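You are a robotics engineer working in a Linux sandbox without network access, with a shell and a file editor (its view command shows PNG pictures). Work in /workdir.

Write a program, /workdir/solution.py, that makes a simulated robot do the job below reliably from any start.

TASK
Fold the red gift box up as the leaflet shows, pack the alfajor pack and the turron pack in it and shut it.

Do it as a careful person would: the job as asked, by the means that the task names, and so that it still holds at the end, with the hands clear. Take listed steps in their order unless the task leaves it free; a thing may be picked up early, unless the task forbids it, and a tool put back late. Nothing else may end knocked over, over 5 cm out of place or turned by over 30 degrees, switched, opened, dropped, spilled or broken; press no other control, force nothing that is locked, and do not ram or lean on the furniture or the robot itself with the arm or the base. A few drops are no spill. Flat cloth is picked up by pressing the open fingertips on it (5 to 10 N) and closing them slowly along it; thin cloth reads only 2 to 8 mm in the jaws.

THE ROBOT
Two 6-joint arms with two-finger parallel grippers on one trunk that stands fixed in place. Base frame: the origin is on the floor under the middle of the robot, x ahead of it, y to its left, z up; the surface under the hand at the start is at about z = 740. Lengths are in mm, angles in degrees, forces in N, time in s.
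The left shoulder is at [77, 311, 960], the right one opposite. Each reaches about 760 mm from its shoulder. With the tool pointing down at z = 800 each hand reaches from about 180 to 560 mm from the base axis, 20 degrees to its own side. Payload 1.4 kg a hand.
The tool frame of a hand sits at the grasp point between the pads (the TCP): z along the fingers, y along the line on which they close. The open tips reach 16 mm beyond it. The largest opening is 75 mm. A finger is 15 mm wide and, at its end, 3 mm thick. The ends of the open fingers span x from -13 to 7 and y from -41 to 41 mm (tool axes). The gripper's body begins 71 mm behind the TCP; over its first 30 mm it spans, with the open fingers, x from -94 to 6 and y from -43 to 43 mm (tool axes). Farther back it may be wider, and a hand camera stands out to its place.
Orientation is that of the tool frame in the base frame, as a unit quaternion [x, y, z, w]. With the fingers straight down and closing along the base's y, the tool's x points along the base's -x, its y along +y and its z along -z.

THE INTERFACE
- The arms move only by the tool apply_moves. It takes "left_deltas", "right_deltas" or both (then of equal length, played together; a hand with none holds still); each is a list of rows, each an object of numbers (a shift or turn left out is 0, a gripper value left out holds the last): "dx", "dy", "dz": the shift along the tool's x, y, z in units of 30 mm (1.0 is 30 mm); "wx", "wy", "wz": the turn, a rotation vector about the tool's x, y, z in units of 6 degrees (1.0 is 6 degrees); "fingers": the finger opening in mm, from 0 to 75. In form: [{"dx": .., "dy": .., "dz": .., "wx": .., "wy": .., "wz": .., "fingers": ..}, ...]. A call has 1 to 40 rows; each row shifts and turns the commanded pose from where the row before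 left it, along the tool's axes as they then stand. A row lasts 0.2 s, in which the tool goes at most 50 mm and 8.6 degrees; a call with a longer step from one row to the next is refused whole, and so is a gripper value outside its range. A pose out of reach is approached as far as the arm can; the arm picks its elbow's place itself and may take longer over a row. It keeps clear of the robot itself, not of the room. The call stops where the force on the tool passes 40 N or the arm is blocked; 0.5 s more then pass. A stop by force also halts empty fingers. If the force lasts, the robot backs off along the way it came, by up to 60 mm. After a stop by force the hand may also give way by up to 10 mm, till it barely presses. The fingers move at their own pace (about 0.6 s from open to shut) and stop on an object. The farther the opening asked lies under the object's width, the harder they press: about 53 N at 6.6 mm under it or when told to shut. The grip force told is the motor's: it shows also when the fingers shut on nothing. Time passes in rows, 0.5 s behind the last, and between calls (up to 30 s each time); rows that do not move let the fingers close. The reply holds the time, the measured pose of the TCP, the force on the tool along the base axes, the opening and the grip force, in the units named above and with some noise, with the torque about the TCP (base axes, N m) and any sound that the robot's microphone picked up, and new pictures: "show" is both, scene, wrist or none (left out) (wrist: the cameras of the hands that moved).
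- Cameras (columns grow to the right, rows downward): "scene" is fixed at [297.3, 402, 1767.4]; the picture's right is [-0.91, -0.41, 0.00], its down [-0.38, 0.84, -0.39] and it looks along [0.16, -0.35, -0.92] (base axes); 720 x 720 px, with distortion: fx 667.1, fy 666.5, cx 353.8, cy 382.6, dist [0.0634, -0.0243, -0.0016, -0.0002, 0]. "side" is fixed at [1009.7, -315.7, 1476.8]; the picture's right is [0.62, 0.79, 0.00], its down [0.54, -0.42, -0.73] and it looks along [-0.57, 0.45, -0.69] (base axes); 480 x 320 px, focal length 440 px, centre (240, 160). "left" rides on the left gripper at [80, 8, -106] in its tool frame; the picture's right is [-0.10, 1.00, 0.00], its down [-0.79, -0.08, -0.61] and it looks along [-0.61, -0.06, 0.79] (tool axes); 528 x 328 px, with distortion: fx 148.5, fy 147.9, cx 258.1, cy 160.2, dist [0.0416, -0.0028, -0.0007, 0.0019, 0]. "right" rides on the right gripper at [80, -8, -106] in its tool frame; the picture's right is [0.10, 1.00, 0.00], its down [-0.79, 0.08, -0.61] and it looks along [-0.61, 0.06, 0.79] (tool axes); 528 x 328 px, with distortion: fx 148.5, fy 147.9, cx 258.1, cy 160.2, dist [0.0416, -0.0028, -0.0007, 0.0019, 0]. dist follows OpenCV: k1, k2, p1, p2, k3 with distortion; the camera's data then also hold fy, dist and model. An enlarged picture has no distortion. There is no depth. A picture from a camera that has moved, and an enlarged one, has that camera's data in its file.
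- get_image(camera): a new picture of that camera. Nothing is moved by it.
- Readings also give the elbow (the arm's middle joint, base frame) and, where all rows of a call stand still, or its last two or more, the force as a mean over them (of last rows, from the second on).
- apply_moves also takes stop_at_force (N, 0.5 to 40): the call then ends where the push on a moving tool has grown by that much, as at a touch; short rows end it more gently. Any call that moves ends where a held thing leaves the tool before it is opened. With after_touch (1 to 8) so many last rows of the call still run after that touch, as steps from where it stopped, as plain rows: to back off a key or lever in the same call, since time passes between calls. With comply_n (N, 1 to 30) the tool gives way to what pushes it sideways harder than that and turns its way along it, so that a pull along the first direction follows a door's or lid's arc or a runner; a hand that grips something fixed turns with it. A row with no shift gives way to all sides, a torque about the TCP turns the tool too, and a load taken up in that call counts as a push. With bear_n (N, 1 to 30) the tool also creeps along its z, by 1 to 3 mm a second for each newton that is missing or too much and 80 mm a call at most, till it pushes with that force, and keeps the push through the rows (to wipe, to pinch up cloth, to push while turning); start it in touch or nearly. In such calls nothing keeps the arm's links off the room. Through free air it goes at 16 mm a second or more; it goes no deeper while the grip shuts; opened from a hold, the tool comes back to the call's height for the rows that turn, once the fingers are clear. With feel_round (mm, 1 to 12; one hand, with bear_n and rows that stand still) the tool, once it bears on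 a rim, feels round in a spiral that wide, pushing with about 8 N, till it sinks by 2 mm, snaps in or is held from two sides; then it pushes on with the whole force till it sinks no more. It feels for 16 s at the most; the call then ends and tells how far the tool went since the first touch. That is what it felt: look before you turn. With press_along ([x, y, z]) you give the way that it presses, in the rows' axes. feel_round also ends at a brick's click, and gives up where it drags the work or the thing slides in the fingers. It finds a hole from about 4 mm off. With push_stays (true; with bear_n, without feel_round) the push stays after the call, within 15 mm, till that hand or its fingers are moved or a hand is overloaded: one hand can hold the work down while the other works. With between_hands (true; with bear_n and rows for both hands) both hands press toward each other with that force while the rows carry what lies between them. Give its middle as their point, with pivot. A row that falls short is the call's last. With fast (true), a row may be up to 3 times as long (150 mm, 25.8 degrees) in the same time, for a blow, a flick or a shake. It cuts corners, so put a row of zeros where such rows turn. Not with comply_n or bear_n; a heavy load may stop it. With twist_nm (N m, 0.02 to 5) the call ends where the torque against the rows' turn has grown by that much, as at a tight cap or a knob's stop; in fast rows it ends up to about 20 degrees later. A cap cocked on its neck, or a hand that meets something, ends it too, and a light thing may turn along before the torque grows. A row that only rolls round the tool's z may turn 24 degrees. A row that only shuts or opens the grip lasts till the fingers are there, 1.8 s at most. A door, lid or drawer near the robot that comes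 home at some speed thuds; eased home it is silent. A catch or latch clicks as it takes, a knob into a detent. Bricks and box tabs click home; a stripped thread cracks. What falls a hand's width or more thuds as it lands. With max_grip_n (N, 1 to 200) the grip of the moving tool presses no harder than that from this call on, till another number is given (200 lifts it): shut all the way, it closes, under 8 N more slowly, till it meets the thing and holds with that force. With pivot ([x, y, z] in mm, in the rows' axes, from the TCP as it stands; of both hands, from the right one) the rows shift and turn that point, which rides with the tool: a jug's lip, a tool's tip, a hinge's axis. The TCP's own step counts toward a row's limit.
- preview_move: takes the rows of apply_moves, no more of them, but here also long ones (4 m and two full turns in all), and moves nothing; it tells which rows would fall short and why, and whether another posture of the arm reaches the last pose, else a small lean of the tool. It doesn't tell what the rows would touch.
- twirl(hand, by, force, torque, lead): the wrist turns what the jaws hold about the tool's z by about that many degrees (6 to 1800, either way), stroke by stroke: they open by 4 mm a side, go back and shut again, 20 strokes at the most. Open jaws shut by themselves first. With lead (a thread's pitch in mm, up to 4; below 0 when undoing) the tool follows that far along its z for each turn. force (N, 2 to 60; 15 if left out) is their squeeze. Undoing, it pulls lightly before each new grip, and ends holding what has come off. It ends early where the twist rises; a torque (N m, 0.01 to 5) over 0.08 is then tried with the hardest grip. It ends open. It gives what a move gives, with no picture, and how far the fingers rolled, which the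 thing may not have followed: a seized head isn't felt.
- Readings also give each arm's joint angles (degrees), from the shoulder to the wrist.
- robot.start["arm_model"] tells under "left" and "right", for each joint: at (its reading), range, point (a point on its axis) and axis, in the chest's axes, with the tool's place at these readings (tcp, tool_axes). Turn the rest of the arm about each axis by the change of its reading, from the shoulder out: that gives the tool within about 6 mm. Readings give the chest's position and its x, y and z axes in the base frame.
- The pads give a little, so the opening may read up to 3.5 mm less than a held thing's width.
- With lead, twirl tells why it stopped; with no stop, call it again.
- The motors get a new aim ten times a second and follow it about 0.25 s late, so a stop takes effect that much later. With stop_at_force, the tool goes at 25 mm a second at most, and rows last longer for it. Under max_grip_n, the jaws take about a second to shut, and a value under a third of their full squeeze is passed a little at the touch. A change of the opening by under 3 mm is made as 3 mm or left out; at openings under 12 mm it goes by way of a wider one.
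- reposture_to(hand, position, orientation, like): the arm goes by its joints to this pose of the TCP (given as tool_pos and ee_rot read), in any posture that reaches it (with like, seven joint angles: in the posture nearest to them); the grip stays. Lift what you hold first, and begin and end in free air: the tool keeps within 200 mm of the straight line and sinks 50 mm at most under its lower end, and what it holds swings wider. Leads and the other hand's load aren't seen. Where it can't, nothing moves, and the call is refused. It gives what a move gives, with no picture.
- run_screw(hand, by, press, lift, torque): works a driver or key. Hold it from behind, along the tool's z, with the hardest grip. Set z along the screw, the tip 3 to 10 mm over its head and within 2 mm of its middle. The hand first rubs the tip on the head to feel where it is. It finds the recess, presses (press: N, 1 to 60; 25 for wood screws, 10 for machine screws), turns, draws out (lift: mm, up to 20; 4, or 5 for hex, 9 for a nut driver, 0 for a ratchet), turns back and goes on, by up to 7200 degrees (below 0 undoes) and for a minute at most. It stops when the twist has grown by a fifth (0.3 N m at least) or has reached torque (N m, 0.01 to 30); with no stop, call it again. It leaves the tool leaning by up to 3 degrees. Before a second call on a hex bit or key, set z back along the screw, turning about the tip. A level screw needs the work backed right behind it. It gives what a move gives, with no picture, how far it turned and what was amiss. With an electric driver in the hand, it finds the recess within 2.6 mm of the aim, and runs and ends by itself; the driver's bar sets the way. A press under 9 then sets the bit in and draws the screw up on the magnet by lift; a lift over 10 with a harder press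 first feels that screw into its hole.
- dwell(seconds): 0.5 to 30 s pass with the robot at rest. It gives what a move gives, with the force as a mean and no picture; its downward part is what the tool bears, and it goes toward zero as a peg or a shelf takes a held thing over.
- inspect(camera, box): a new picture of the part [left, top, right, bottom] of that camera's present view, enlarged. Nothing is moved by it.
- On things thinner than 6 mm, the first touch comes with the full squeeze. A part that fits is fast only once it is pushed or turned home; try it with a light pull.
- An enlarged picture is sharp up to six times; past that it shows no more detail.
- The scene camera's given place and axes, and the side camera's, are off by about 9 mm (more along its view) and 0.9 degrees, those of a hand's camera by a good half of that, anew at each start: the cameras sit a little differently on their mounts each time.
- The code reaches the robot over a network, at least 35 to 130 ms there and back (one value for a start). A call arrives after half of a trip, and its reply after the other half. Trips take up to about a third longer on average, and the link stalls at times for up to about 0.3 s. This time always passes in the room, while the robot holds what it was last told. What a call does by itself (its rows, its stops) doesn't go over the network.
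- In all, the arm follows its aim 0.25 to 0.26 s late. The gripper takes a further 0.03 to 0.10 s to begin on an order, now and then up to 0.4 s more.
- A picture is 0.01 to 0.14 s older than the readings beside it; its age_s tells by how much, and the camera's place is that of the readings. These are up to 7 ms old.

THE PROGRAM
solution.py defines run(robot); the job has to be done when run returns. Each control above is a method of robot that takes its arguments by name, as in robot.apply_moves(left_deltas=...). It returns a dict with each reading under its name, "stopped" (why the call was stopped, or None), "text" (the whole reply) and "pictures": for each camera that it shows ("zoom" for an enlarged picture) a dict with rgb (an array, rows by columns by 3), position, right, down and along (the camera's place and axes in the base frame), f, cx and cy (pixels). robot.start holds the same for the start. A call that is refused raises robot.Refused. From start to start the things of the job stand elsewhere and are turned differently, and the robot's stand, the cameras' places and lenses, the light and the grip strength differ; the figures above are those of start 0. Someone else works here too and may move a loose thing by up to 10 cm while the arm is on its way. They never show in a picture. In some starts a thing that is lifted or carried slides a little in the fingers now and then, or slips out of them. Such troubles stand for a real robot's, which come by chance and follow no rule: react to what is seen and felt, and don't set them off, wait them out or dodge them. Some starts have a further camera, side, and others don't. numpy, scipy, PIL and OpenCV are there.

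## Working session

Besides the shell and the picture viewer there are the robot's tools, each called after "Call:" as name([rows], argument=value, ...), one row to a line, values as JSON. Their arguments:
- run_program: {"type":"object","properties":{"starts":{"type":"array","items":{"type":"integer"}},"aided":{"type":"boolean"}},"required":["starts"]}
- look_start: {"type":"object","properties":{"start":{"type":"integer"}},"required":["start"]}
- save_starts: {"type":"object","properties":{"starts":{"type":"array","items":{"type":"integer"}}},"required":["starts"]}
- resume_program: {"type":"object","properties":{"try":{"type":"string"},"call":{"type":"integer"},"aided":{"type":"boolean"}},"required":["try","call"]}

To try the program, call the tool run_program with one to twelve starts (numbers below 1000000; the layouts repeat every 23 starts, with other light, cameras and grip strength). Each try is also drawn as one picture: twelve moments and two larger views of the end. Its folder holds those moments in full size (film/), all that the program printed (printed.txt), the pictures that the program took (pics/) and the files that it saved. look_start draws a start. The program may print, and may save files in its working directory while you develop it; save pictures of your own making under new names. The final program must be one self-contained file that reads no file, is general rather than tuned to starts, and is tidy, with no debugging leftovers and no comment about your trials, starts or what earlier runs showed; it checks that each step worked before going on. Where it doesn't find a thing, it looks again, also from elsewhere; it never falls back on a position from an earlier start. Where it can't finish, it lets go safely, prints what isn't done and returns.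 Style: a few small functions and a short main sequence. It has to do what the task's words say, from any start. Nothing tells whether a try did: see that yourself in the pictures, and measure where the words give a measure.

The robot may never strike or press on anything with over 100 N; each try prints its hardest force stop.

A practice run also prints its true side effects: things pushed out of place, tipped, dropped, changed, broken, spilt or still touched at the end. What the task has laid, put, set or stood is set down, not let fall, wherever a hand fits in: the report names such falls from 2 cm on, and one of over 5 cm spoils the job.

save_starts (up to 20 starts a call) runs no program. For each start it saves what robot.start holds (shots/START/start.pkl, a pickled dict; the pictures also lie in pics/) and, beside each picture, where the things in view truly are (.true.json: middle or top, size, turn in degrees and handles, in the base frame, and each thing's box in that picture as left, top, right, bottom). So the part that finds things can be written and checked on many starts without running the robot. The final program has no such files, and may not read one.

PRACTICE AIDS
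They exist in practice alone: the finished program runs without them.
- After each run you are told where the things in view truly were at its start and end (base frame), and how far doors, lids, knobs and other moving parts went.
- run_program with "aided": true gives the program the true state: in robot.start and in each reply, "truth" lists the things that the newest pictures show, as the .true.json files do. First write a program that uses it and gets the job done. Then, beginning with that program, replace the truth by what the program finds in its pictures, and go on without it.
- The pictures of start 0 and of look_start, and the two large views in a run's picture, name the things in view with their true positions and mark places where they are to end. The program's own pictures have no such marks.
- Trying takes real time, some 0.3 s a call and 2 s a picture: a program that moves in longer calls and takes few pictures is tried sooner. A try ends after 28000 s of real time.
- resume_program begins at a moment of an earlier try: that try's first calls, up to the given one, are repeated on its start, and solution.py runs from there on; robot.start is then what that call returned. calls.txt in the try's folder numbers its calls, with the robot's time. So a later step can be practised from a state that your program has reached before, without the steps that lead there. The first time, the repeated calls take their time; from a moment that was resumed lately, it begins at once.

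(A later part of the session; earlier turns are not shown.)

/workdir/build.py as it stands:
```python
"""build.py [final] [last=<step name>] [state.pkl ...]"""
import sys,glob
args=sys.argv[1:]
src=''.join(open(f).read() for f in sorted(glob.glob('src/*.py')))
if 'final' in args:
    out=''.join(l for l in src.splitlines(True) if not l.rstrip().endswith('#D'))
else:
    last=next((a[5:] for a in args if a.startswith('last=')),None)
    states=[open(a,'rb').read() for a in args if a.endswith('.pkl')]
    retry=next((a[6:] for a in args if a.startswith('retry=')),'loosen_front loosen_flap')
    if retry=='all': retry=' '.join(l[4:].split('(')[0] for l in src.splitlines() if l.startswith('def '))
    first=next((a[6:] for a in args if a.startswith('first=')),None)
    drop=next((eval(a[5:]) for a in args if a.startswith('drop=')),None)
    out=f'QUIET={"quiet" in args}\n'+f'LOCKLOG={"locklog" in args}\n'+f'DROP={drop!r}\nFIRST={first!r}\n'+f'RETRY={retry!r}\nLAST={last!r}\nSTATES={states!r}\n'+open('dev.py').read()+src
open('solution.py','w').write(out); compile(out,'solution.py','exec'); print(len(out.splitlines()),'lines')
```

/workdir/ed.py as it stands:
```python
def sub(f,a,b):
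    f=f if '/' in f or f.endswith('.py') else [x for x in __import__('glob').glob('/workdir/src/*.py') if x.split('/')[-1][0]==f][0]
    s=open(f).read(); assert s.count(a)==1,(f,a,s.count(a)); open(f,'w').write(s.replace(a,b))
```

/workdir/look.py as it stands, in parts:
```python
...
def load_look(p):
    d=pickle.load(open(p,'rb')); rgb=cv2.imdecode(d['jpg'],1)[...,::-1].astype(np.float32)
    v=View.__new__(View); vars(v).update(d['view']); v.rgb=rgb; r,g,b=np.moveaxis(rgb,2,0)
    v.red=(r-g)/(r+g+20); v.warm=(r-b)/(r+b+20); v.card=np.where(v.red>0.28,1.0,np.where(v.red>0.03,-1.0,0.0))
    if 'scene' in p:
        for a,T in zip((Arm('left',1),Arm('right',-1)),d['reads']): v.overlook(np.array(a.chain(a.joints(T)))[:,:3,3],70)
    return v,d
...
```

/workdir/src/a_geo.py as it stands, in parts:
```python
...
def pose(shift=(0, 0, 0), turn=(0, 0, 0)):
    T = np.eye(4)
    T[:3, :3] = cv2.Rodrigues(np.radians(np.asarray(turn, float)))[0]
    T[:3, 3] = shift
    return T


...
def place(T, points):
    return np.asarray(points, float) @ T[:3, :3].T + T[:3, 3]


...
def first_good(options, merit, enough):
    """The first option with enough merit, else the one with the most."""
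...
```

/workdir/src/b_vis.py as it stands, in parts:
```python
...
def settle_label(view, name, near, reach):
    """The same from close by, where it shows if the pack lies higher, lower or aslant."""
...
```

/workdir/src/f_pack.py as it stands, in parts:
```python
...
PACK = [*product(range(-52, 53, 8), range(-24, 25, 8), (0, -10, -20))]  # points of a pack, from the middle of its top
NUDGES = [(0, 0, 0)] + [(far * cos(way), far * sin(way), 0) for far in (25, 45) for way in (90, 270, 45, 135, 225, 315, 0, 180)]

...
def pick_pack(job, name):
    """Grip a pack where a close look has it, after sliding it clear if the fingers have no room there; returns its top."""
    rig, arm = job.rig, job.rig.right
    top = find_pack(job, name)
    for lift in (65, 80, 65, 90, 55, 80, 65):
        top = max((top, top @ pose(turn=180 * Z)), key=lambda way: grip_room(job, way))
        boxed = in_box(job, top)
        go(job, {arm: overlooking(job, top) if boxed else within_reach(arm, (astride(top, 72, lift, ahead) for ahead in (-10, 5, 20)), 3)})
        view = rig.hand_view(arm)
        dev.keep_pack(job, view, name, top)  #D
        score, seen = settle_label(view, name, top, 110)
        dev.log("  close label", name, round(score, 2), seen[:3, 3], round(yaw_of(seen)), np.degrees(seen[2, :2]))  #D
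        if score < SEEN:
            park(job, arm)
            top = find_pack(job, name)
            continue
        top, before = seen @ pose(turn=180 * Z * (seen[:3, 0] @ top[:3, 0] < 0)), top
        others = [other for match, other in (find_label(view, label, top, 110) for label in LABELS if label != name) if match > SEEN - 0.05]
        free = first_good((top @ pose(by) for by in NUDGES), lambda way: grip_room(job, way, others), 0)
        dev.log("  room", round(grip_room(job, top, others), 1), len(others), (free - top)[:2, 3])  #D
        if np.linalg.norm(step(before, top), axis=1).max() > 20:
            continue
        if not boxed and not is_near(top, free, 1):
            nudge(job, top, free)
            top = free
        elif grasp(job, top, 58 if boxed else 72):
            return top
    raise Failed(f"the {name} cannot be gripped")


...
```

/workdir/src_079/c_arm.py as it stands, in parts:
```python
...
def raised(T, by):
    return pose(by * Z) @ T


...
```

```bash
cd /workdir && export OMP_NUM_THREADS=1 && grep -n "def first_good" -A12 src/*.py && grep -n "def raised" -A4 src/*.py && cp src_079/b_vis.py src/b_vis.py && python3 - <<'E'
from ed import sub
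sub('src/f_pack.py','''        score, seen = settle_label(view, name, top, 110)
''','''        score, seen = first_good((settle_label(view, name, raised(top, rise) @ pose(turn=roll * X), 110) for rise, roll in LIES), itemgetter(0), 0.7)
''')
sub('src/f_pack.py','''NUDGES = [''','''LIES = [(0, 0), (20, 0), (0, -24), (0, 24)]  # the rise and roll of a pack that lies flat, on the other pack or aslant
NUDGES = [''')
E
cat > t86.py <<'E'
exec(open('look.py').read().split("if __name__")[0])
for p in sorted(glob.glob('runs/080_*/look_*_pack.pkl')):
    v,d=load_look(p); name,top=d['free']; t=d['truth'].get(name+' pack')
    s0,T0=settle_label(v,name,top,110)
    if s0>=0.7: continue
    s,T=first_good((settle_label(v, name, raised(top, rise) @ pose(turn=roll * X), 110) for rise, roll in LIES), itemgetter(0), 0.7)
    print(p[9:-9],name[:3],t['centre'][2],t['tilt'],f"{s0:.2f} {place(T0,(0,0,-10))-t['centre']} | {s:.2f} {place(T,(0,0,-10))-t['centre']} tilt {np.degrees(np.arccos(T[2,2])):.0f}",flush=True)
E
timeout 560 python3 t86.py
```

```text
src/a_geo.py:78:def first_good(options, merit, enough):
src/a_geo.py-79-    """The first option with enough merit, else the one with the most."""
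src/a_geo.py-80-    best = (-np.inf, None)
src/a_geo.py-81-    for option in options:
src/a_geo.py-82-        best = max(best, (merit(option), option), key=itemgetter(0))
src/a_geo.py-83-        if best[0] >= enough:
src/a_geo.py-84-            break
src/a_geo.py-85-    return best[1]
src/a_geo.py-86-
src/a_geo.py-87-
src/a_geo.py-88-inv = np.linalg.inv
src/a_geo.py-89-
src/a_geo.py-90-
src/c_arm.py:44:def raised(T, by):
src/c_arm.py-45-    return pose(by * Z) @ T
src/c_arm.py-46-
src/c_arm.py-47-
src/c_arm.py-48-class Arm:
start233/look_296 alf 778.0 0 0.46 [ 87.9  88.6 -20. ] | 0.68 [11.8 -1.1  0. ] tilt 0
start233/look_301 alf 778.0 0 0.46 [ 90.6  90.  -20. ] | 0.74 [10.8 -2.1  0. ] tilt 0
start233/look_306 alf 778.0 0 0.47 [ 70.7  80.5 -20. ] | 0.66 [11.8 -1.1  0. ] tilt 0
start233/look_311 alf 778.0 0 0.48 [-58.4 -83.  -20. ] | 0.78 [ 4.9 -3.1  4. ] tilt 0
start233/look_316 alf 778.0 0 0.50 [ 80.5  85.5 -20. ] | 0.65 [13.8 -0.9  0. ] tilt 0
start233/look_321 alf 778.0 0 0.51 [-58.  -75.3 -20.9] | 0.76 [10.8 -1.1  0. ] tilt 0
start233/look_326 alf 778.0 0 0.48 [ 65.9  76.8 -20. ] | 0.62 [12.8 -1.   0. ] tilt 0
start233/look_339 alf 778.0 0 0.48 [ 66.7  77.3 -20. ] | 0.57 [-15. -20.   0.] tilt 0
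start233/look_344 alf 778.0 0 0.51 [-70.3 -79.6 -12. ] | 0.70 [10.8 -1.1  0. ] tilt 0
start233/look_349 alf 778.0 0 0.46 [ 70.2  79.2 -20. ] | 0.63 [11.8 -1.1  0. ] tilt 0
start233/look_354 alf 778.0 0 0.49 [-57.6 -81.8 -20. ] | 0.78 [10.8 -1.1  0. ] tilt 0
start233/look_359 alf 778.0 0 0.47 [ 67.6  77.8 -20. ] | 0.57 [-12.9 -20.8   0. ] tilt 0
start233/look_364 alf 778.0 0 0.48 [-65.9 -86.4 -20. ] | 0.75 [10.8 -1.1  0. ] tilt 0
start233/look_369 alf 778.0 0 0.50 [ 70.5  80.5 -12. ] | 0.66 [11.8 -1.1  0. ] tilt 0
start233/look_382 alf 778.0 0 0.47 [ 71.1  79.7 -20. ] | 0.59 [11.8 -1.1  0. ] tilt 0
start233/look_387 alf 778.0 0 0.49 [-58.6 -82.  -20. ] | 0.78 [10.8 -1.1  0. ] tilt 0
start233/look_392 alf 778.0 0 0.48 [ 67.1  78.7 -20. ] | 0.59 [-14.  -19.9   0. ] tilt 0
start233/look_397 alf 778.0 0 0.50 [-61.7 -84.6 -20. ] | 0.73 [10.8 -1.1  0. ] tilt 0
start233/look_402 alf 778.0 0 0.50 [ 67.4  79.2 -12. ] | 0.65 [11.8 -1.1  0. ] tilt 0
start233/look_407 alf 778.0 0 0.47 [ 90.2  90.6 -20. ] | 0.73 [10.8 -1.1  0. ] tilt 0
start233/look_412 alf 778.0 0 0.49 [ 96.3  92.8 -19.1] | 0.68 [11.8 -1.1  0. ] tilt 0
start236/look_316 alf 754.0 4 0.68 [0.4 9.  8. ] | 0.69 [4.8 5.  3.8] tilt 0
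start237/look_280 alf 755.0 6 0.60 [-4.5  4.4  7.1] | 0.60 [-4.5  4.4  7.1] tilt 8
start237/look_284 alf 754.0 8 0.62 [-7.   8.   9.9] | 0.62 [-7.   8.   9.9] tilt 8
start237/look_287 alf 754.0 8 0.53 [-9.7  3.4 10.6] | 0.53 [-9.7  3.4 10.6] tilt 8
start237/look_296 alf 755.0 12 0.61 [ 5.   3.1 -1.3] | 0.61 [ 5.   3.1 -1.3] tilt 16
start238/look_273 alf 754.0 10 0.61 [ 31.2  32.  -11.3] | 0.61 [ 31.2  32.  -11.3] tilt 16
```

```bash
cd /workdir && grep -n "" runs/080_start233/log.txt | awk -F'[][ ]' '{print}' | grep -E "^\S*\[(28[5-9]|29[0-7]) " | cut -c1-200; sed -n 285,297p runs/080_start233/calls.txt | cut -c1-150; ls runs/080_start233/state_* | tail -4
```

```text
346:[285 518s]     R tip [452.6 -59.4 831.5] off [  17.6 -199.    -2. ] F [0.9 0.8 1. ] w 55.8 g 0
347:[285 518s] FAILED pack_alfajor a move was cut short: stopped in row 9: the held thing left the tool (FORCED)
348:[286 519s]     L tip [232.2 483.9 957. ] off [ 0.3  0.1 -0.1] F [ 1.4 -0.3 -0.8] w 45.2 g 0
349:[286 519s]     R tip [452.6 -59.1 831.9] off [0.5 0.8 1.1] F [-0.2 -0.5  0.2] w 71.0 g 0
350:[287 520s]     L tip [ 230.2  483.  1018. ] off [-2.1 -0.6  0.9] F [-0.3 -1.   0.1] w 45.2 g 0
351:[288 521s]     L tip [232.3 482.3 965.6] off [ 1.8 -0.5  5.6] F [-0.7 -0.6  0.4] w 45.2 g 0
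352:[289 522s]     R tip [418.5 -66.2 877.5] off [ 2.3 -2.  -1.8] F [ 0.3  0.7 -0.5] w 71.0 g 0
353:[290 525s]     R tip [ 234.8 -487.2  953.7] off [ 4.3 -4.4 -6.3] F [-0.1  1.5 -0.1] w 71.0 g 0
354:[291 525s]     truth ([448.0, 115.0, 741.0], -84.0, 0) LBe=90 LFe=90 Linner=99 Louter=90 Ltop=81
355:[291 525s]   scene fit [446.5 109.9] -81.5 [197, 197, 205] {'lid': 0}
356:[292 525s]     truth ([448.0, 115.0, 741.0], -84.0, 0) LBe=90 LFe=90 Linner=99 Louter=90 Ltop=81
357:[292 525s]   scene fit [446.6 109.9] -81.5 [203, 203, 208] {'lid': 0}
358:[293 525s]     truth ([448.0, 115.0, 741.0], -84.0, 0) LBe=90 LFe=90 Linner=99 Louter=90 Ltop=81
359:[293 525s]     truth alfajor pack [439.0, -65.0, 778.0] 2.0 0
360:[293 525s]     truth turron pack [436.0, -80.0, 758.0] -51.0 0
361:[293 525s]   scene label alfajor 0.77 [442.4 -75.2 768. ] 4
362:[294 530s]     R tip [431.  -73.2 825.3] off [0.6 2.8 6.8] F [0.5 0.4 0.5] w 71.0 g 0
363:[296 532s]     truth ([448.0, 115.0, 741.0], -84.0, 0) back=89 front=89 Ltop=81 RBe=90 RFe=90 Rinner=92 Router=90 Rtop=87
364:[296 532s]     truth alfajor pack [439.0, -65.0, 778.0] 2.0 0
365:[296 532s]     truth turron pack [436.0, -80.0, 758.0] -51.0 0
366:[296 532s]     truth sweets board [401.0, -109.0, 744.0] -51.0 0
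367:[296 532s]   close label alfajor 0.51 [475.1  -3.9 798.6] 28 [10.2 20.9]
368:[297 535s]     R tip [ 227.5 -479.3  966.6] off [-3.   3.6  6.6] F [ 0.7 -1.2 -0.3] w 71.0 g 0
285 517.5 s apply_moves
286 518.6 s apply_moves
287 519.8 s apply_moves
288 521.1 s apply_moves
289 522.3 s apply_moves
290 524.6 s apply_moves
291 524.7 s get_image
292 525.7 s get_image
293 526.8 s get_image
294 530.5 s apply_moves
295 531.6 s dwell
296 531.8 s get_image
297 535.3 s apply_moves
runs/080_start233/state_pack_alfajor.pkl
runs/080_start233/state_raise_back_wall.pkl
runs/080_start233/state_raise_front_wall.pkl
runs/080_start233/state_survey.pkl
```

```bash
cd /workdir && export OMP_NUM_THREADS=1 && python3 build.py quiet retry=all first=pack_alfajor runs/080_start233/state_pack_alfajor.pkl && grep -n "^FIRST\|^DROP\|^RETRY\|^LAST\|^QUIET" solution.py | cut -c1-200
```

```text
1747 lines
1:QUIET=True
3:DROP=None
4:FIRST='pack_alfajor'
5:RETRY='sin cos unit pose about on_table place step yaw_of is_near wrap first_good mirrored make_panels fold sample face rim_points rim_pixels find_edges fit_edges from_above best_match match_box mat
6:LAST=None
```

Call:
resume_program(try="080_start233", call=290, aided=true)

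```text
start 233: the program ran to its end; ended at 761 s after 128 calls; force stops 0; side effects: none; picture: runs/081_start233/film.png
truly, at the start (base frame, mm): red gift box middle [480.0, 198.0, 741.0], turned -34.0 degrees; alfajor pack middle [366.0, -137.0, 758.0], turned -51.0 degrees; red gift box inside top [482.0, 202.0, 743.0], turned -34.0 degrees; turron pack middle [436.0, -81.0, 758.0], turned -51.0 degrees; red gift box left front ear middle [333.0, 188.0, 741.0], turned to -0.0 degrees (shut 90.0, open 0.0); red gift box left outer wall middle [375.0, 268.0, 741.0], turned to -0.0 degrees (shut 90.0, open 0.0); red gift box left wall top middle [345.0, 288.0, 741.0], turned to 0.0 degrees (shut 90.0, open 0.0); red gift box left inner wall middle [316.0, 308.0, 741.0], turned to 0.0 degrees (shut 90.0, open 0.0); red gift box front wall middle [429.0, 122.0, 741.0], turned to 0.0 degrees (shut 90.0, open 0.0); red gift box left back ear middle [433.0, 338.0, 741.0], turned to 0.0 degrees (shut 90.0, open 0.0); red gift box back wall middle [531.0, 275.0, 741.0], turned to -0.0 degrees (shut 90.0, open 0.0); red gift box right front ear middle [527.0, 59.0, 741.0], turned to -0.0 degrees (shut 90.0, open 0.0); red gift box right outer wall middle [585.0, 128.0, 741.0], turned to -0.0 degrees (shut 90.0, open 0.0); red gift box left lid wing middle [493.0, 409.0, 741.0], turned to 0.0 degrees (shut 90.0, open 0.0); red gift box lid middle [581.0, 349.0, 741.0], turned to -0.0 degrees (shut 90.0, open 0.0); red gift box right back ear middle [627.0, 209.0, 741.0], turned to 0.0 degrees (shut 90.0, open 0.0)
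truly, at the end (base frame, mm): red gift box middle [439.0, 120.0, 741.0], turned -86.0 degrees; alfajor pack middle [439.0, 150.0, 753.0], turned 6.0 degrees; red gift box inside top [443.0, 121.0, 743.0], turned -86.0 degrees; turron pack middle [443.0, 89.0, 753.0], turned 3.0 degrees; red gift box left wall top middle [432.0, 210.0, 807.0], turned to 80.8 degrees (shut 90.0, open 0.0); red gift box left front ear middle [399.0, 208.0, 773.0], turned to 89.5 degrees (shut 90.0, open 0.0); red gift box left outer wall middle [432.0, 213.0, 774.0], turned to 89.6 degrees (shut 90.0, open 0.0); red gift box left inner wall middle [432.0, 206.0, 776.0], turned to 98.5 degrees (shut 90.0, open 0.0); red gift box left lid wing middle [433.0, 202.0, 780.0], turned to 89.1 degrees (shut 90.0, open 0.0); red gift box left back ear middle [464.0, 213.0, 772.0], turned to 89.5 degrees (shut 90.0, open 0.0)
truly, parts that move: red gift box left front ear turns from 90 (shut) to 0 (open) degrees: -0 at the start, -6.7 to 136.9 on the way, 89.5 at the end; red gift box left outer wall turns from 90 (shut) to 0 (open) degrees: -0 at the start, -0 to 90.3 on the way, 89.6 at the end; red gift box left wall top turns from 90 (shut) to 0 (open) degrees: 0 at the start, -0.1 to 98.3 on the way, 80.8 at the end; red gift box left inner wall turns from 90 (shut) to 0 (open) degrees: 0 at the start, -0.1 to 111.4 on the way, 98.5 at the end; red gift box front wall turns from 90 (shut) to 0 (open) degrees: 0 at the start, 0 to 138.1 on the way, 89.2 at the end; red gift box left back ear turns from 90 (shut) to 0 (open) degrees: 0 at the start, -5.4 to 133.4 on the way, 89.5 at the end; red gift box back wall turns from 90 (shut) to 0 (open) degrees: -0 at the start, -0.1 to 137.5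 on the way, 91.2 at the end; red gift box right front ear turns from 90 (shut) to 0 (open) degrees: -0 at the start, -6.7 to 132.2 on the way, 89.5 at the end
```

```bash
cd /workdir && export OMP_NUM_THREADS=1 && python3 build.py final && python3 unused.py; diff final_079.py solution.py; grep -c "dev\." solution.py; cp solution.py final_082.py; cp -r src src_082
```

```text
1613 lines
unused fn __init__
unused fn __init__
unused fn __init__
unused fn __init__
157 1614
1285a1286
> LIES = [(0, 0), (20, 0), (0, -24), (0, 24)]  # the rise and roll of a pack that lies flat, on the other pack or aslant
1356c1357
<         score, seen = settle_label(view, name, top, 110)
---
>         score, seen = first_good((settle_label(view, name, raised(top, rise) @ pose(turn=roll * X), 110) for rise, roll in LIES), itemgetter(0), 0.7)
0
```

Call:
run_program(starts=[244,245,246,247,248,249,250,251,252,253,254,255], aided=false)

```text
start 244: the program ran to its end; ended at 731 s after 412 calls; force stops 0; side effects: none; picture: runs/082_start244/film.png
truly, at the start (base frame, mm): red gift box middle [447.0, 143.0, 741.0], turned -117.0 degrees; alfajor pack middle [441.0, -197.0, 758.0], turned 179.0 degrees; red gift box inside top [450.0, 141.0, 743.0], turned -117.0 degrees; turron pack middle [439.0, -287.0, 758.0], turned 179.0 degrees; red gift box right front ear middle [313.0, 81.0, 741.0], turned to -0.0 degrees (shut 90.0, open 0.0); red gift box front wall middle [366.0, 185.0, 741.0], turned to 0.0 degrees (shut 90.0, open 0.0); red gift box right outer wall middle [389.0, 31.0, 741.0], turned to -0.0 degrees (shut 90.0, open 0.0); red gift box right wall top middle [372.0, -1.0, 741.0], turned to 0.0 degrees (shut 90.0, open 0.0); red gift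 box right inner wall middle [356.0, -32.0, 741.0], turned to 0.0 degrees (shut 90.0, open 0.0); red gift box right back ear middle [473.0, -2.0, 741.0], turned to 0.0 degrees (shut 90.0, open 0.0); red gift box left front ear middle [420.0, 287.0, 741.0], turned to -0.0 degrees (shut 90.0, open 0.0); red gift box back wall middle [528.0, 100.0, 741.0], turned to -0.0 degrees (shut 90.0, open 0.0); sweets board middle [440.0, -242.0, 744.0], turned 179.0 degrees; red gift box left outer wall middle [505.0, 254.0, 741.0], turned to -0.0 degrees (shut 90.0, open 0.0); red gift box left wall top middle [521.0, 286.0, 741.0], turned to 0.0 degrees (shut 90.0, open 0.0); red gift box left back ear middle [580.0, 204.0, 741.0], turned to 0.0 degrees (shut 90.0, open 0.0)
truly, at the end (base frame, mm): red gift box middle [439.0, 68.0, 741.0], turned -90.0 degrees; alfajor pack middle [442.0, 98.0, 753.0], turned -180.0 degrees; red gift box inside top [443.0, 68.0, 743.0], turned -90.0 degrees; turron pack middle [441.0, 35.0, 753.0], turned 179.0 degrees; sweets board middle [440.0, -242.0, 744.0], turned 179.0 degrees; red gift box left wall top middle [439.0, 158.0, 807.0], turned to 81.2 degrees (shut 90.0, open 0.0); red gift box left front ear middle [406.0, 159.0, 773.0], turned to 89.5 degrees (shut 90.0, open 0.0); red gift box left outer wall middle [439.0, 162.0, 774.0], turned to 89.6 degrees (shut 90.0, open 0.0); red gift box left inner wall middle [439.0, 155.0, 776.0], turned to 98.1 degrees (shut 90.0, open 0.0); red gift box left lid wing middle [440.0, 151.0, 780.0], turned to 89.1 degrees (shut 90.0, open 0.0)
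truly, parts that move: red gift box right front ear turns from 90 (shut) to 0 (open) degrees: -0 at the start, -9.5 to 130.5 on the way, 89.5 at the end; red gift box front wall turns from 90 (shut) to 0 (open) degrees: 0 at the start, 0 to 139.5 on the way, 89.2 at the end; red gift box right outer wall turns from 90 (shut) to 0 (open) degrees: -0 at the start, -0 to 94.4 on the way, 89.6 at the end; red gift box right wall top turns from 90 (shut) to 0 (open) degrees: 0 at the start, -0.2 to 99 on the way, 84.6 at the end; red gift box right inner wall turns from 90 (shut) to 0 (open) degrees: 0 at the start, 0 to 110.4 on the way, 94.7 at the end; red gift box right back ear turns from 90 (shut) to 0 (open) degrees: 0 at the start, -6 to 125.5 on the way, 89.5 at the end; red gift box left front ear turns from 90 (shut) to 0 (open) degrees: -0 at the start, -9.5 to 138.7 on the way, 89.5 at the end; red gift box back wall turns from 90 (shut) to 0 (open) degrees: -0 at the start, -0.1 to 137.8 on the way, 91.2 at the end

start 245: the program ran to its end; ended at 704 s after 383 calls; force stops 1, the hardest at 40 N; side effects: none; picture: runs/082_start245/film.png
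truly, at the start (base frame, mm): red gift box middle [415.0, 187.0, 741.0], turned -57.0 degrees; alfajor pack middle [351.0, -62.0, 758.0], turned -149.0 degrees; red gift box inside top [418.0, 189.0, 743.0], turned -57.0 degrees; turron pack middle [397.0, -140.0, 758.0], turned -149.0 degrees; sweets board middle [374.0, -101.0, 744.0], turned -149.0 degrees; red gift box right front ear middle [402.0, 41.0, 741.0], turned to -0.0 degrees (shut 90.0, open 0.0); red gift box left front ear middle [276.0, 236.0, 741.0], turned to -0.0 degrees (shut 90.0, open 0.0); red gift box left outer wall middle [347.0, 293.0, 741.0], turned to -0.0 degrees (shut 90.0, open 0.0); red gift box left wall top middle [327.0, 323.0, 741.0], turned to 0.0 degrees (shut 90.0, open 0.0); red gift box front wall middle [338.0, 138.0, 741.0], turned to 0.0 degrees (shut 90.0, open 0.0); red gift box right wall top middle [502.0, 51.0, 741.0], turned to 0.0 degrees (shut 90.0, open 0.0); red gift box right inner wall middle [521.0, 21.0, 741.0], turned to 0.0 degrees (shut 90.0, open 0.0); red gift box right outer wall middle [483.0, 81.0, 741.0], turned to -0.0 degrees (shut 90.0, open 0.0); red gift box left inner wall middle [308.0, 353.0, 741.0], turned to 0.0 degrees (shut 90.0, open 0.0); red gift box left back ear middle [428.0, 334.0, 741.0], turned to 0.0 degrees (shut 90.0, open 0.0); red gift box back wall middle [492.0, 237.0, 741.0], turned to -0.0 degrees (shut 90.0, open 0.0)
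truly, at the end (base frame, mm): red gift box middle [435.0, 135.0, 741.0], turned -83.0 degrees; alfajor pack middle [435.0, 164.0, 753.0], turned -173.0 degrees; red gift box inside top [439.0, 136.0, 743.0], turned -83.0 degrees; turron pack middle [443.0, 104.0, 753.0], turned -174.0 degrees; red gift box left wall top middle [425.0, 225.0, 807.0], turned to 80.4 degrees (shut 90.0, open 0.0); red gift box left front ear middle [392.0, 221.0, 773.0], turned to 89.5 degrees (shut 90.0, open 0.0); red gift box left outer wall middle [425.0, 228.0, 774.0], turned to 89.6 degrees (shut 90.0, open 0.0); red gift box left inner wall middle [426.0, 221.0, 776.0], turned to 98.9 degrees (shut 90.0, open 0.0); red gift box left lid wing middle [427.0, 217.0, 780.0], turned to 89.1 degrees (shut 90.0, open 0.0); red gift box left back ear middle [457.0, 229.0, 772.0], turned to 89.5 degrees (shut 90.0, open 0.0); red gift box front wall middle [376.0, 129.0, 774.0], turned to 89.2 degrees (shut 90.0, open 0.0); red gift box tuck flap middle [379.0, 129.0, 773.0], turned to 88.5 degrees (shut 90.0, open 0.0); red gift box lid middle [436.0, 135.0, 804.0], turned to 91.1 degrees (shut 90.0, open 0.0)
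truly, parts that move: red gift box right front ear turns from 90 (shut) to 0 (open) degrees: -0 at the start, -7.4 to 136.5 on the way, 89.5 at the end; red gift box left front ear turns from 90 (shut) to 0 (open) degrees: -0 at the start, -7.4 to 138.9 on the way, 89.5 at the end; red gift box left outer wall turns from 90 (shut) to 0 (open) degrees: -0 at the start, -0 to 90.3 on the way, 89.6 at the end; red gift box left wall top turns from 90 (shut) to 0 (open) degrees: 0 at the start, -0.3 to 98.2 on the way, 80.4 at the end; red gift box front wall turns from 90 (shut) to 0 (open) degrees: 0 at the start, 0 to 138.5 on the way, 89.2 at the end; red gift box right wall top turns from 90 (shut) to 0 (open) degrees: 0 at the start, -0.2 to 98.1 on the way, 88.1 at the end; red gift box right inner wall turns from 90 (shut) to 0 (open) degrees: 0 at the start, -0.1 to 111.6 on the way, 91.3 at the end; red gift box right outer wall turns from 90 (shut) to 0 (open) degrees: -0 at the start, -0 to 93.8 on the way, 89.6 at the end

start 246: the program ran to its end; ended at 732 s after 408 calls; force stops 0; side effects: none; picture: runs/082_start246/film.png
truly, at the start (base frame, mm): red gift box middle [484.0, 112.0, 741.0], turned -61.0 degrees; alfajor pack middle [540.0, -275.0, 758.0], turned 60.0 degrees; red gift box inside top [487.0, 114.0, 743.0], turned -61.0 degrees; turron pack middle [462.0, -230.0, 758.0], turned 60.0 degrees; red gift box left inner wall middle [389.0, 285.0, 741.0], turned to 0.0 degrees (shut 90.0, open 0.0); red gift box left wall top middle [406.0, 254.0, 741.0], turned to 0.0 degrees (shut 90.0, open 0.0); red gift box left outer wall middle [423.0, 223.0, 741.0], turned to -0.0 degrees (shut 90.0, open 0.0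); red gift box left back ear middle [507.0, 258.0, 741.0], turned to 0.0 degrees (shut 90.0, open 0.0); red gift box left lid wing middle [592.0, 293.0, 741.0], turned to 0.0 degrees (shut 90.0, open 0.0); red gift box left front ear middle [349.0, 171.0, 741.0], turned to -0.0 degrees (shut 90.0, open 0.0); sweets board middle [501.0, -252.0, 744.0], turned 60.0 degrees
truly, at the end (base frame, mm): red gift box middle [435.0, 65.0, 741.0], turned -86.0 degrees; alfajor pack middle [435.0, 99.0, 753.0], turned 4.0 degrees; red gift box inside top [439.0, 65.0, 743.0], turned -86.0 degrees; turron pack middle [439.0, 36.0, 753.0], turned 2.0 degrees; red gift box left wall top middle [428.0, 155.0, 807.0], turned to 81.8 degrees (shut 90.0, open 0.0); red gift box left front ear middle [395.0, 152.0, 773.0], turned to 89.5 degrees (shut 90.0, open 0.0); sweets board middle [501.0, -252.0, 744.0], turned 60.0 degrees; red gift box left outer wall middle [428.0, 158.0, 774.0], turned to 89.6 degrees (shut 90.0, open 0.0); red gift box left inner wall middle [429.0, 151.0, 775.0], turned to 97.5 degrees (shut 90.0, open 0.0); red gift box left lid wing middle [430.0, 147.0, 780.0], turned to 89.1 degrees (shut 90.0, open 0.0)
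truly, parts that move: red gift box left inner wall turns from 90 (shut) to 0 (open) degrees: 0 at the start, -0.1 to 109.8 on the way, 97.5 at the end; red gift box left wall top turns from 90 (shut) to 0 (open) degrees: 0 at the start, -0.3 to 98.1 on the way, 81.8 at the end; red gift box left outer wall turns from 90 (shut) to 0 (open) degrees: -0 at the start, -0 to 90.4 on the way, 89.6 at the end; red gift box left back ear turns from 90 (shut) to 0 (open) degrees: 0 at the start, -3.7 to 133.9 on the way, 89.5 at the end; red gift box left lid wing turns from 90 (shut) to 0 (open) degrees: 0 at the start, -0.5 to 116.4 on the way, 89.1 at the end; red gift box left front ear turns from 90 (shut) to 0 (open) degrees: -0 at the start, -8.7 to 136 on the way, 89.5 at the end; red gift box front wall turns from 90 (shut) to 0 (open) degrees: 0 at the start, 0 to 139.1 on the way, 89.3 at the end; red gift box back wall turns from 90 (shut) to 0 (open) degrees: -0 at the start, -0.2 to 136.4 on the way, 91.1 at the end

start 247: the program ran to its end; ended at 698 s after 392 calls; force stops 0; side effects: none; picture: runs/082_start247/film.png
truly, at the start (base frame, mm): red gift box middle [345.0, 132.0, 741.0], turned -22.0 degrees; alfajor pack middle [337.0, -234.0, 758.0], turned -94.0 degrees; red gift box inside top [346.0, 135.0, 743.0], turned -22.0 degrees; turron pack middle [427.0, -240.0, 758.0], turned -94.0 degrees; red gift box left front ear middle [203.0, 93.0, 741.0], turned to -0.0 degrees (shut 90.0, open 0.0); red gift box front wall middle [310.0, 47.0, 741.0], turned to 0.0 degrees (shut 90.0, open 0.0); red gift box left outer wall middle [228.0, 180.0, 741.0], turned to -0.0 degrees (shut 90.0, open 0.0); red gift box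 left wall top middle [195.0, 193.0, 741.0], turned to -0.0 degrees (shut 90.0, open 0.0); red gift box left inner wall middle [163.0, 207.0, 741.0], turned to -0.0 degrees (shut 90.0, open 0.0); red gift box left back ear middle [272.0, 259.0, 741.0], turned to 0.0 degrees (shut 90.0, open 0.0); red gift box back wall middle [380.0, 216.0, 741.0], turned to -0.0 degrees (shut 90.0, open 0.0); red gift box right front ear middle [418.0, 4.0, 741.0], turned to -0.0 degrees (shut 90.0, open 0.0); red gift box right outer wall middle [461.0, 84.0, 741.0], turned to -0.0 degrees (shut 90.0, open 0.0); red gift box right wall top middle [494.0, 70.0, 741.0], turned to 0.0 degrees (shut 90.0, open 0.0); sweets board middle [382.0, -237.0, 744.0], turned -94.0 degrees; red gift box right back ear middle [487.0, 171.0, 741.0], turned to 0.0 degrees (shut 90.0, open 0.0)
truly, at the end (base frame, mm): red gift box middle [432.0, 61.0, 741.0], turned -84.0 degrees; alfajor pack middle [431.0, 95.0, 753.0], turned -173.0 degrees; red gift box inside top [436.0, 62.0, 743.0], turned -84.0 degrees; turron pack middle [438.0, 31.0, 753.0], turned -174.0 degrees; sweets board middle [382.0, -237.0, 744.0], turned -94.0 degrees; red gift box left wall top middle [421.0, 151.0, 807.0], turned to 80.8 degrees (shut 90.0, open 0.0); red gift box left front ear middle [388.0, 147.0, 773.0], turned to 89.5 degrees (shut 90.0, open 0.0); red gift box left outer wall middle [421.0, 154.0, 774.0], turned to 89.6 degrees (shut 90.0, open 0.0); red gift box left inner wall middle [422.0, 147.0, 776.0], turned to 98.5 degrees (shut 90.0, open 0.0); red gift box left lid wing middle [423.0, 143.0, 780.0], turned to 89.1 degrees (shut 90.0, open 0.0)
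truly, parts that move: red gift box left front ear turns from 90 (shut) to 0 (open) degrees: -0 at the start, -12.8 to 136.4 on the way, 89.5 at the end; red gift box front wall turns from 90 (shut) to 0 (open) degrees: 0 at the start, 0 to 141.1 on the way, 89.2 at the end; red gift box left outer wall turns from 90 (shut) to 0 (open) degrees: -0 at the start, -0 to 90.3 on the way, 89.6 at the end; red gift box left wall top turns from 90 (shut) to 0 (open) degrees: -0 at the start, -0.3 to 98.9 on the way, 80.8 at the end; red gift box left inner wall turns from 90 (shut) to 0 (open) degrees: -0 at the start, -0 to 108.6 on the way, 98.5 at the end; red gift box left back ear turns from 90 (shut) to 0 (open) degrees: 0 at the start, -8.3 to 130.5 on the way, 89.5 at the end; red gift box back wall turns from 90 (shut) to 0 (open) degrees: -0 at the start, -0.2 to 138.9 on the way, 91.2 at the end; red gift box right front ear turns from 90 (shut) to 0 (open) degrees: -0 at the start, -12.8 to 132.5 on the way, 89.5 at the end

start 248: the program ran to its end; ended at 708 s after 405 calls; force stops 0; side effects: none; picture: runs/082_start248/film.png
truly, at the start (base frame, mm): red gift box middle [455.0, 107.0, 741.0], turned -83.0 degrees; alfajor pack middle [542.0, -236.0, 758.0], turned 83.0 degrees; red gift box inside top [459.0, 107.0, 743.0], turned -83.0 degrees; turron pack middle [453.0, -224.0, 758.0], turned 83.0 degrees; red gift box front wall middle [364.0, 95.0, 741.0], turned to 0.0 degrees (shut 90.0, open 0.0); red gift box left front ear middle [351.0, 211.0, 741.0], turned to -0.0 degrees (shut 90.0, open 0.0); red gift box right front ear middle [380.0, -20.0, 741.0], turned to -0.0 degrees (shut 90.0, open 0.0); red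 gift box left outer wall middle [439.0, 232.0, 741.0], turned to -0.0 degrees (shut 90.0, open 0.0); red gift box left wall top middle [434.0, 267.0, 741.0], turned to 0.0 degrees (shut 90.0, open 0.0); red gift box right outer wall middle [470.0, -18.0, 741.0], turned to -0.0 degrees (shut 90.0, open 0.0); red gift box left inner wall middle [430.0, 302.0, 741.0], turned to 0.0 degrees (shut 90.0, open 0.0); red gift box back wall middle [546.0, 118.0, 741.0], turned to -0.0 degrees (shut 90.0, open 0.0); red gift box right wall top middle [475.0, -54.0, 741.0], turned to 0.0 degrees (shut 90.0, open 0.0); red gift box left back ear middle [530.0, 233.0, 741.0], turned to 0.0 degrees (shut 90.0, open 0.0); red gift box right inner wall middle [479.0, -89.0, 741.0], turned to 0.0 degrees (shut 90.0, open 0.0); red gift box right back ear middle [559.0, 3.0, 741.0], turned to 0.0 degrees (shut 90.0, open 0.0)
truly, at the end (base frame, mm): red gift box middle [439.0, 68.0, 741.0], turned -85.0 degrees; alfajor pack middle [440.0, 98.0, 753.0], turned 6.0 degrees; red gift box inside top [443.0, 69.0, 743.0], turned -85.0 degrees; turron pack middle [446.0, 37.0, 753.0], turned 5.0 degrees; red gift box left wall top middle [431.0, 158.0, 807.0], turned to 80.6 degrees (shut 90.0, open 0.0); red gift box left front ear middle [398.0, 155.0, 773.0], turned to 89.5 degrees (shut 90.0, open 0.0); sweets board middle [498.0, -230.0, 744.0], turned 83.0 degrees; red gift box left outer wall middle [431.0, 162.0, 774.0], turned to 89.6 degrees (shut 90.0, open 0.0); red gift box left inner wall middle [431.0, 154.0, 776.0], turned to 98.6 degrees (shut 90.0, open 0.0); red gift box left lid wing middle [432.0, 150.0, 780.0], turned to 89.1 degrees (shut 90.0, open 0.0)
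truly, parts that move: red gift box front wall turns from 90 (shut) to 0 (open) degrees: 0 at the start, 0 to 138.9 on the way, 89.2 at the end; red gift box left front ear turns from 90 (shut) to 0 (open) degrees: -0 at the start, -8.2 to 133.8 on the way, 89.5 at the end; red gift box right front ear turns from 90 (shut) to 0 (open) degrees: -0 at the start, -8.2 to 130.5 on the way, 89.5 at the end; red gift box left outer wall turns from 90 (shut) to 0 (open) degrees: -0 at the start, -0 to 90.3 on the way, 89.6 at the end; red gift box left wall top turns from 90 (shut) to 0 (open) degrees: 0 at the start, -0.2 to 98.3 on the way, 80.6 at the end; red gift box right outer wall turns from 90 (shut) to 0 (open) degrees: -0 at the start, -0 to 94.3 on the way, 89.6 at the end; red gift box left inner wall turns from 90 (shut) to 0 (open) degrees: 0 at the start, -0.1 to 111.2 on the way, 98.6 at the end; red gift box back wall turns from 90 (shut) to 0 (open) degrees: -0 at the start, -0 to 135 on the way, 91.2 at the end

start 249: the program ran to its end; ended at 671 s after 373 calls; force stops 0; side effects: none; picture: runs/082_start249/film.png
truly, at the start (base frame, mm): red gift box middle [421.0, 186.0, 741.0], turned -58.0 degrees; alfajor pack middle [445.0, -225.0, 758.0], turned 129.0 degrees; red gift box inside top [425.0, 188.0, 743.0], turned -58.0 degrees; turron pack middle [375.0, -282.0, 758.0], turned 129.0 degrees; red gift box front wall middle [344.0, 137.0, 741.0], turned to 0.0 degrees (shut 90.0, open 0.0); red gift box left front ear middle [283.0, 237.0, 741.0], turned to -0.0 degrees (shut 90.0, open 0.0); red gift box right front ear middle [407.0, 39.0, 741.0], turned to -0.0 degrees (shut 90.0, open 0.0); red gift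 box left outer wall middle [355.0, 293.0, 741.0], turned to -0.0 degrees (shut 90.0, open 0.0); red gift box right outer wall middle [488.0, 79.0, 741.0], turned to -0.0 degrees (shut 90.0, open 0.0); red gift box left wall top middle [336.0, 323.0, 741.0], turned to 0.0 degrees (shut 90.0, open 0.0); red gift box left inner wall middle [317.0, 353.0, 741.0], turned to 0.0 degrees (shut 90.0, open 0.0); red gift box right wall top middle [507.0, 49.0, 741.0], turned to 0.0 degrees (shut 90.0, open 0.0); red gift box back wall middle [499.0, 234.0, 741.0], turned to -0.0 degrees (shut 90.0, open 0.0); sweets board middle [410.0, -254.0, 744.0], turned 129.0 degrees; red gift box left back ear middle [436.0, 332.0, 741.0], turned to 0.0 degrees (shut 90.0, open 0.0); red gift box right inner wall middle [526.0, 19.0, 741.0], turned to 0.0 degrees (shut 90.0, open 0.0)
truly, at the end (base frame, mm): red gift box middle [439.0, 65.0, 741.0], turned -84.0 degrees; alfajor pack middle [438.0, 96.0, 753.0], turned -173.0 degrees; red gift box inside top [443.0, 65.0, 743.0], turned -84.0 degrees; turron pack middle [446.0, 33.0, 753.0], turned -173.0 degrees; sweets board middle [410.0, -254.0, 744.0], turned 129.0 degrees; red gift box left wall top middle [429.0, 154.0, 807.0], turned to 81.6 degrees (shut 90.0, open 0.0); red gift box left front ear middle [396.0, 150.0, 773.0], turned to 89.5 degrees (shut 90.0, open 0.0); red gift box left outer wall middle [429.0, 158.0, 774.0], turned to 89.6 degrees (shut 90.0, open 0.0); red gift box left inner wall middle [429.0, 150.0, 776.0], turned to 97.7 degrees (shut 90.0, open 0.0); red gift box left lid wing middle [430.0, 147.0, 780.0], turned to 89.1 degrees (shut 90.0, open 0.0)
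truly, parts that move: red gift box front wall turns from 90 (shut) to 0 (open) degrees: 0 at the start, 0 to 139.6 on the way, 89.2 at the end; red gift box left front ear turns from 90 (shut) to 0 (open) degrees: -0 at the start, -9.7 to 137.8 on the way, 89.5 at the end; red gift box right front ear turns from 90 (shut) to 0 (open) degrees: -0 at the start, -9.7 to 132.6 on the way, 89.5 at the end; red gift box left outer wall turns from 90 (shut) to 0 (open) degrees: -0 at the start, -0 to 90.3 on the way, 89.6 at the end; red gift box right outer wall turns from 90 (shut) to 0 (open) degrees: -0 at the start, -0.1 to 94.1 on the way, 89.6 at the end; red gift box left wall top turns from 90 (shut) to 0 (open) degrees: 0 at the start, -0.2 to 98.2 on the way, 81.6 at the end; red gift box left inner wall turns from 90 (shut) to 0 (open) degrees: 0 at the start, -0.1 to 106.5 on the way, 97.7 at the end; red gift box right wall top turns from 90 (shut) to 0 (open) degrees: 0 at the start, -0.2 to 98.9 on the way, 87.1 at the end

start 250: the program ran to its end; ended at 733 s after 422 calls; force stops 0; side effects: none; picture: runs/082_start250/film.png
truly, at the start (base frame, mm): red gift box middle [448.0, 135.0, 741.0], turned -121.0 degrees; alfajor pack middle [521.0, -333.0, 758.0], turned -19.0 degrees; red gift box inside top [451.0, 133.0, 743.0], turned -121.0 degrees; turron pack middle [550.0, -247.0, 758.0], turned -19.0 degrees; red gift box right front ear middle [311.0, 80.0, 741.0], turned to -0.0 degrees (shut 90.0, open 0.0); red gift box front wall middle [369.0, 181.0, 741.0], turned to 0.0 degrees (shut 90.0, open 0.0); red gift box right outer wall middle [384.0, 26.0, 741.0], turned to -0.0 degrees (shut 90.0, open 0.0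); red gift box right wall top middle [366.0, -5.0, 741.0], turned to 0.0 degrees (shut 90.0, open 0.0); red gift box right inner wall middle [348.0, -35.0, 741.0], turned to 0.0 degrees (shut 90.0, open 0.0); red gift box left front ear middle [429.0, 281.0, 741.0], turned to -0.0 degrees (shut 90.0, open 0.0); red gift box right back ear middle [467.0, -11.0, 741.0], turned to 0.0 degrees (shut 90.0, open 0.0); red gift box back wall middle [527.0, 88.0, 741.0], turned to -0.0 degrees (shut 90.0, open 0.0); red gift box left outer wall middle [512.0, 243.0, 741.0], turned to -0.0 degrees (shut 90.0, open 0.0); red gift box left wall top middle [530.0, 274.0, 741.0], turned to 0.0 degrees (shut 90.0, open 0.0); red gift box left back ear middle [585.0, 189.0, 741.0], turned to 0.0 degrees (shut 90.0, open 0.0); red gift box right lid wing middle [551.0, -49.0, 741.0], turned to 0.0 degrees (shut 90.0, open 0.0)
truly, at the end (base frame, mm): red gift box middle [440.0, 67.0, 741.0], turned -87.0 degrees; alfajor pack middle [443.0, 99.0, 753.0], turned 4.0 degrees; red gift box inside top [444.0, 67.0, 743.0], turned -87.0 degrees; turron pack middle [446.0, 37.0, 753.0], turned 2.0 degrees; red gift box left wall top middle [436.0, 157.0, 807.0], turned to 80.8 degrees (shut 90.0, open 0.0); red gift box left front ear middle [402.0, 155.0, 773.0], turned to 89.5 degrees (shut 90.0, open 0.0); sweets board middle [535.0, -290.0, 744.0], turned -19.0 degrees; red gift box left outer wall middle [435.0, 160.0, 774.0], turned to 89.6 degrees (shut 90.0, open 0.0); red gift box left inner wall middle [436.0, 153.0, 776.0], turned to 98.5 degrees (shut 90.0, open 0.0); red gift box left lid wing middle [437.0, 149.0, 780.0], turned to 89.1 degrees (shut 90.0, open 0.0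)
truly, parts that move: red gift box right front ear turns from 90 (shut) to 0 (open) degrees: -0 at the start, -9 to 131.8 on the way, 89.5 at the end; red gift box front wall turns from 90 (shut) to 0 (open) degrees: 0 at the start, 0 to 139.2 on the way, 89.2 at the end; red gift box right outer wall turns from 90 (shut) to 0 (open) degrees: -0 at the start, -0.1 to 94.3 on the way, 89.6 at the end; red gift box right wall top turns from 90 (shut) to 0 (open) degrees: 0 at the start, -0.1 to 99 on the way, 87.9 at the end; red gift box right inner wall turns from 90 (shut) to 0 (open) degrees: 0 at the start, 0 to 111.5 on the way, 91.5 at the end; red gift box left front ear turns from 90 (shut) to 0 (open) degrees: -0 at the start, -9 to 136.6 on the way, 89.5 at the end; red gift box right back ear turns from 90 (shut) to 0 (open) degrees: 0 at the start, -6.4 to 126.4 on the way, 89.5 at the end; red gift box back wall turns from 90 (shut) to 0 (open) degrees: -0 at the start, -0 to 138 on the way, 91.2 at the end

start 251: the program ran to its end; ended at 673 s after 353 calls; force stops 0; side effects: none; picture: runs/082_start251/film.png
truly, at the start (base frame, mm): red gift box middle [572.0, 226.0, 741.0], turned 65.0 degrees; alfajor pack middle [553.0, -145.0, 758.0], turned 85.0 degrees; red gift box inside top [568.0, 227.0, 743.0], turned 65.0 degrees; turron pack middle [464.0, -137.0, 758.0], turned 85.0 degrees; red gift box left lid wing middle [362.0, 206.0, 741.0], turned to 0.0 degrees (shut 90.0, open 0.0); red gift box tuck flap middle [329.0, 338.0, 741.0], turned to -0.0 degrees (shut 90.0, open 0.0); red gift box lid middle [407.0, 302.0, 741.0], turned to -0.0 degrees (shut 90.0, open 0.0); red gift box left back ear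 middle [441.0, 158.0, 741.0], turned to 0.0 degrees (shut 90.0, open 0.0); red gift box back wall middle [488.0, 264.0, 741.0], turned to -0.0 degrees (shut 90.0, open 0.0); red gift box right lid wing middle [451.0, 398.0, 741.0], turned to 0.0 degrees (shut 90.0, open 0.0); red gift box left outer wall middle [519.0, 111.0, 741.0], turned to -0.0 degrees (shut 90.0, open 0.0); red gift box left wall top middle [504.0, 79.0, 741.0], turned to 0.0 degrees (shut 90.0, open 0.0); red gift box right back ear middle [538.0, 369.0, 741.0], turned to 0.0 degrees (shut 90.0, open 0.0); red gift box left inner wall middle [489.0, 47.0, 741.0], turned to 0.0 degrees (shut 90.0, open 0.0); red gift box right outer wall middle [624.0, 340.0, 741.0], turned to -0.0 degrees (shut 90.0, open 0.0); red gift box left front ear middle [605.0, 82.0, 741.0], turned to -0.0 degrees (shut 90.0, open 0.0)
truly, at the end (base frame, mm): red gift box middle [436.0, 72.0, 741.0], turned -88.0 degrees; alfajor pack middle [436.0, 107.0, 753.0], turned 3.0 degrees; red gift box inside top [440.0, 72.0, 743.0], turned -88.0 degrees; turron pack middle [438.0, 45.0, 753.0], turned 3.0 degrees; red gift box left wall top middle [433.0, 162.0, 807.0], turned to 80.9 degrees (shut 90.0, open 0.0); red gift box left front ear middle [400.0, 161.0, 773.0], turned to 89.5 degrees (shut 90.0, open 0.0); red gift box left outer wall middle [433.0, 165.0, 774.0], turned to 89.6 degrees (shut 90.0, open 0.0); red gift box left inner wall middle [433.0, 158.0, 776.0], turned to 98.4 degrees (shut 90.0, open 0.0); red gift box left lid wing middle [434.0, 154.0, 780.0], turned to 89.1 degrees (shut 90.0, open 0.0); red gift box left back ear middle [465.0, 163.0, 772.0], turned to 89.5 degrees (shut 90.0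, open 0.0)
truly, parts that move: red gift box left lid wing turns from 90 (shut) to 0 (open) degrees: 0 at the start, 0 to 120.1 on the way, 89.1 at the end; red gift box tuck flap turns from 90 (shut) to 0 (open) degrees: -0 at the start, -12.5 to 123.7 on the way, 88.5 at the end; red gift box lid turns from 90 (shut) to 0 (open) degrees: -0 at the start, -2.1 to 91.2 on the way, 91.1 at the end; red gift box left back ear turns from 90 (shut) to 0 (open) degrees: 0 at the start, -7.4 to 132.2 on the way, 89.5 at the end; red gift box back wall turns from 90 (shut) to 0 (open) degrees: -0 at the start, -0.1 to 138.5 on the way, 91.2 at the end; red gift box right lid wing turns from 90 (shut) to 0 (open) degrees: 0 at the start, -1.4 to 126.8 on the way, 89.1 at the end; red gift box left outer wall turns from 90 (shut) to 0 (open) degrees: -0 at the start, -0 to 90.3 on the way, 89.6 at the end; red gift box left wall top turns from 90 (shut) to 0 (open) degrees: 0 at the start, -0.2 to 98.2 on the way, 80.9 at the end

start 252: the program ran to its end; ended at 732 s after 428 calls; force stops 0; side effects: none; picture: runs/082_start252/film.png
truly, at the start (base frame, mm): red gift box middle [393.0, 79.0, 741.0], turned -51.0 degrees; alfajor pack middle [373.0, -326.0, 758.0], turned -20.0 degrees; red gift box inside top [396.0, 82.0, 743.0], turned -51.0 degrees; turron pack middle [403.0, -242.0, 758.0], turned -20.0 degrees; sweets board middle [388.0, -284.0, 744.0], turned -20.0 degrees; red gift box left front ear middle [250.0, 112.0, 741.0], turned to -0.0 degrees (shut 90.0, open 0.0); red gift box left outer wall middle [314.0, 177.0, 741.0], turned to -0.0 degrees (shut 90.0, open 0.0); red gift box front wall middle [323.0, 21.0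, 741.0], turned to 0.0 degrees (shut 90.0, open 0.0); red gift box left wall top middle [291.0, 204.0, 741.0], turned to 0.0 degrees (shut 90.0, open 0.0); red gift box right front ear middle [397.0, -68.0, 741.0], turned to -0.0 degrees (shut 90.0, open 0.0); red gift box left inner wall middle [269.0, 232.0, 741.0], turned to 0.0 degrees (shut 90.0, open 0.0); red gift box left back ear middle [390.0, 226.0, 741.0], turned to 0.0 degrees (shut 90.0, open 0.0); red gift box back wall middle [464.0, 137.0, 741.0], turned to -0.0 degrees (shut 90.0, open 0.0); red gift box right outer wall middle [473.0, -18.0, 741.0], turned to -0.0 degrees (shut 90.0, open 0.0); red gift box right inner wall middle [518.0, -73.0, 741.0], turned to 0.0 degrees (shut 90.0, open 0.0); red gift box right wall top middle [496.0, -46.0, 741.0], turned to 0.0 degrees (shut 90.0, open 0.0)
truly, at the end (base frame, mm): red gift box middle [425.0, 72.0, 741.0], turned -86.0 degrees; alfajor pack middle [425.0, 104.0, 753.0], turned 4.0 degrees; red gift box inside top [429.0, 72.0, 743.0], turned -86.0 degrees; turron pack middle [430.0, 40.0, 753.0], turned 4.0 degrees; sweets board middle [388.0, -284.0, 744.0], turned -20.0 degrees; red gift box left wall top middle [419.0, 162.0, 807.0], turned to 81.1 degrees (shut 90.0, open 0.0); red gift box left front ear middle [386.0, 159.0, 773.0], turned to 89.5 degrees (shut 90.0, open 0.0); red gift box left outer wall middle [418.0, 165.0, 774.0], turned to 89.6 degrees (shut 90.0, open 0.0); red gift box left inner wall middle [419.0, 158.0, 776.0], turned to 98.2 degrees (shut 90.0, open 0.0); red gift box left lid wing middle [420.0, 154.0, 780.0], turned to 89.1 degrees (shut 90.0, open 0.0); red gift box left back ear middle [451.0, 164.0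, 772.0], turned to 89.5 degrees (shut 90.0, open 0.0)
truly, parts that move: red gift box left front ear turns from 90 (shut) to 0 (open) degrees: -0 at the start, -8.6 to 134.5 on the way, 89.5 at the end; red gift box left outer wall turns from 90 (shut) to 0 (open) degrees: -0 at the start, -0 to 90.3 on the way, 89.6 at the end; red gift box front wall turns from 90 (shut) to 0 (open) degrees: 0 at the start, 0 to 139.1 on the way, 89.2 at the end; red gift box left wall top turns from 90 (shut) to 0 (open) degrees: 0 at the start, -0.4 to 98.9 on the way, 81.1 at the end; red gift box right front ear turns from 90 (shut) to 0 (open) degrees: -0 at the start, -8.6 to 132.4 on the way, 89.5 at the end; red gift box left inner wall turns from 90 (shut) to 0 (open) degrees: 0 at the start, 0 to 109.2 on the way, 98.2 at the end; red gift box left back ear turns from 90 (shut) to 0 (open) degrees: 0 at the start, -8.7 to 130.7 on the way, 89.5 at the end; red gift box back wall turns from 90 (shut) to 0 (open) degrees: -0 at the start, -0.1 to 139.1 on the way, 91.1 at the end

start 253: the program ran to its end; ended at 709 s after 380 calls; force stops 0; side effects: none; picture: runs/082_start253/film.png
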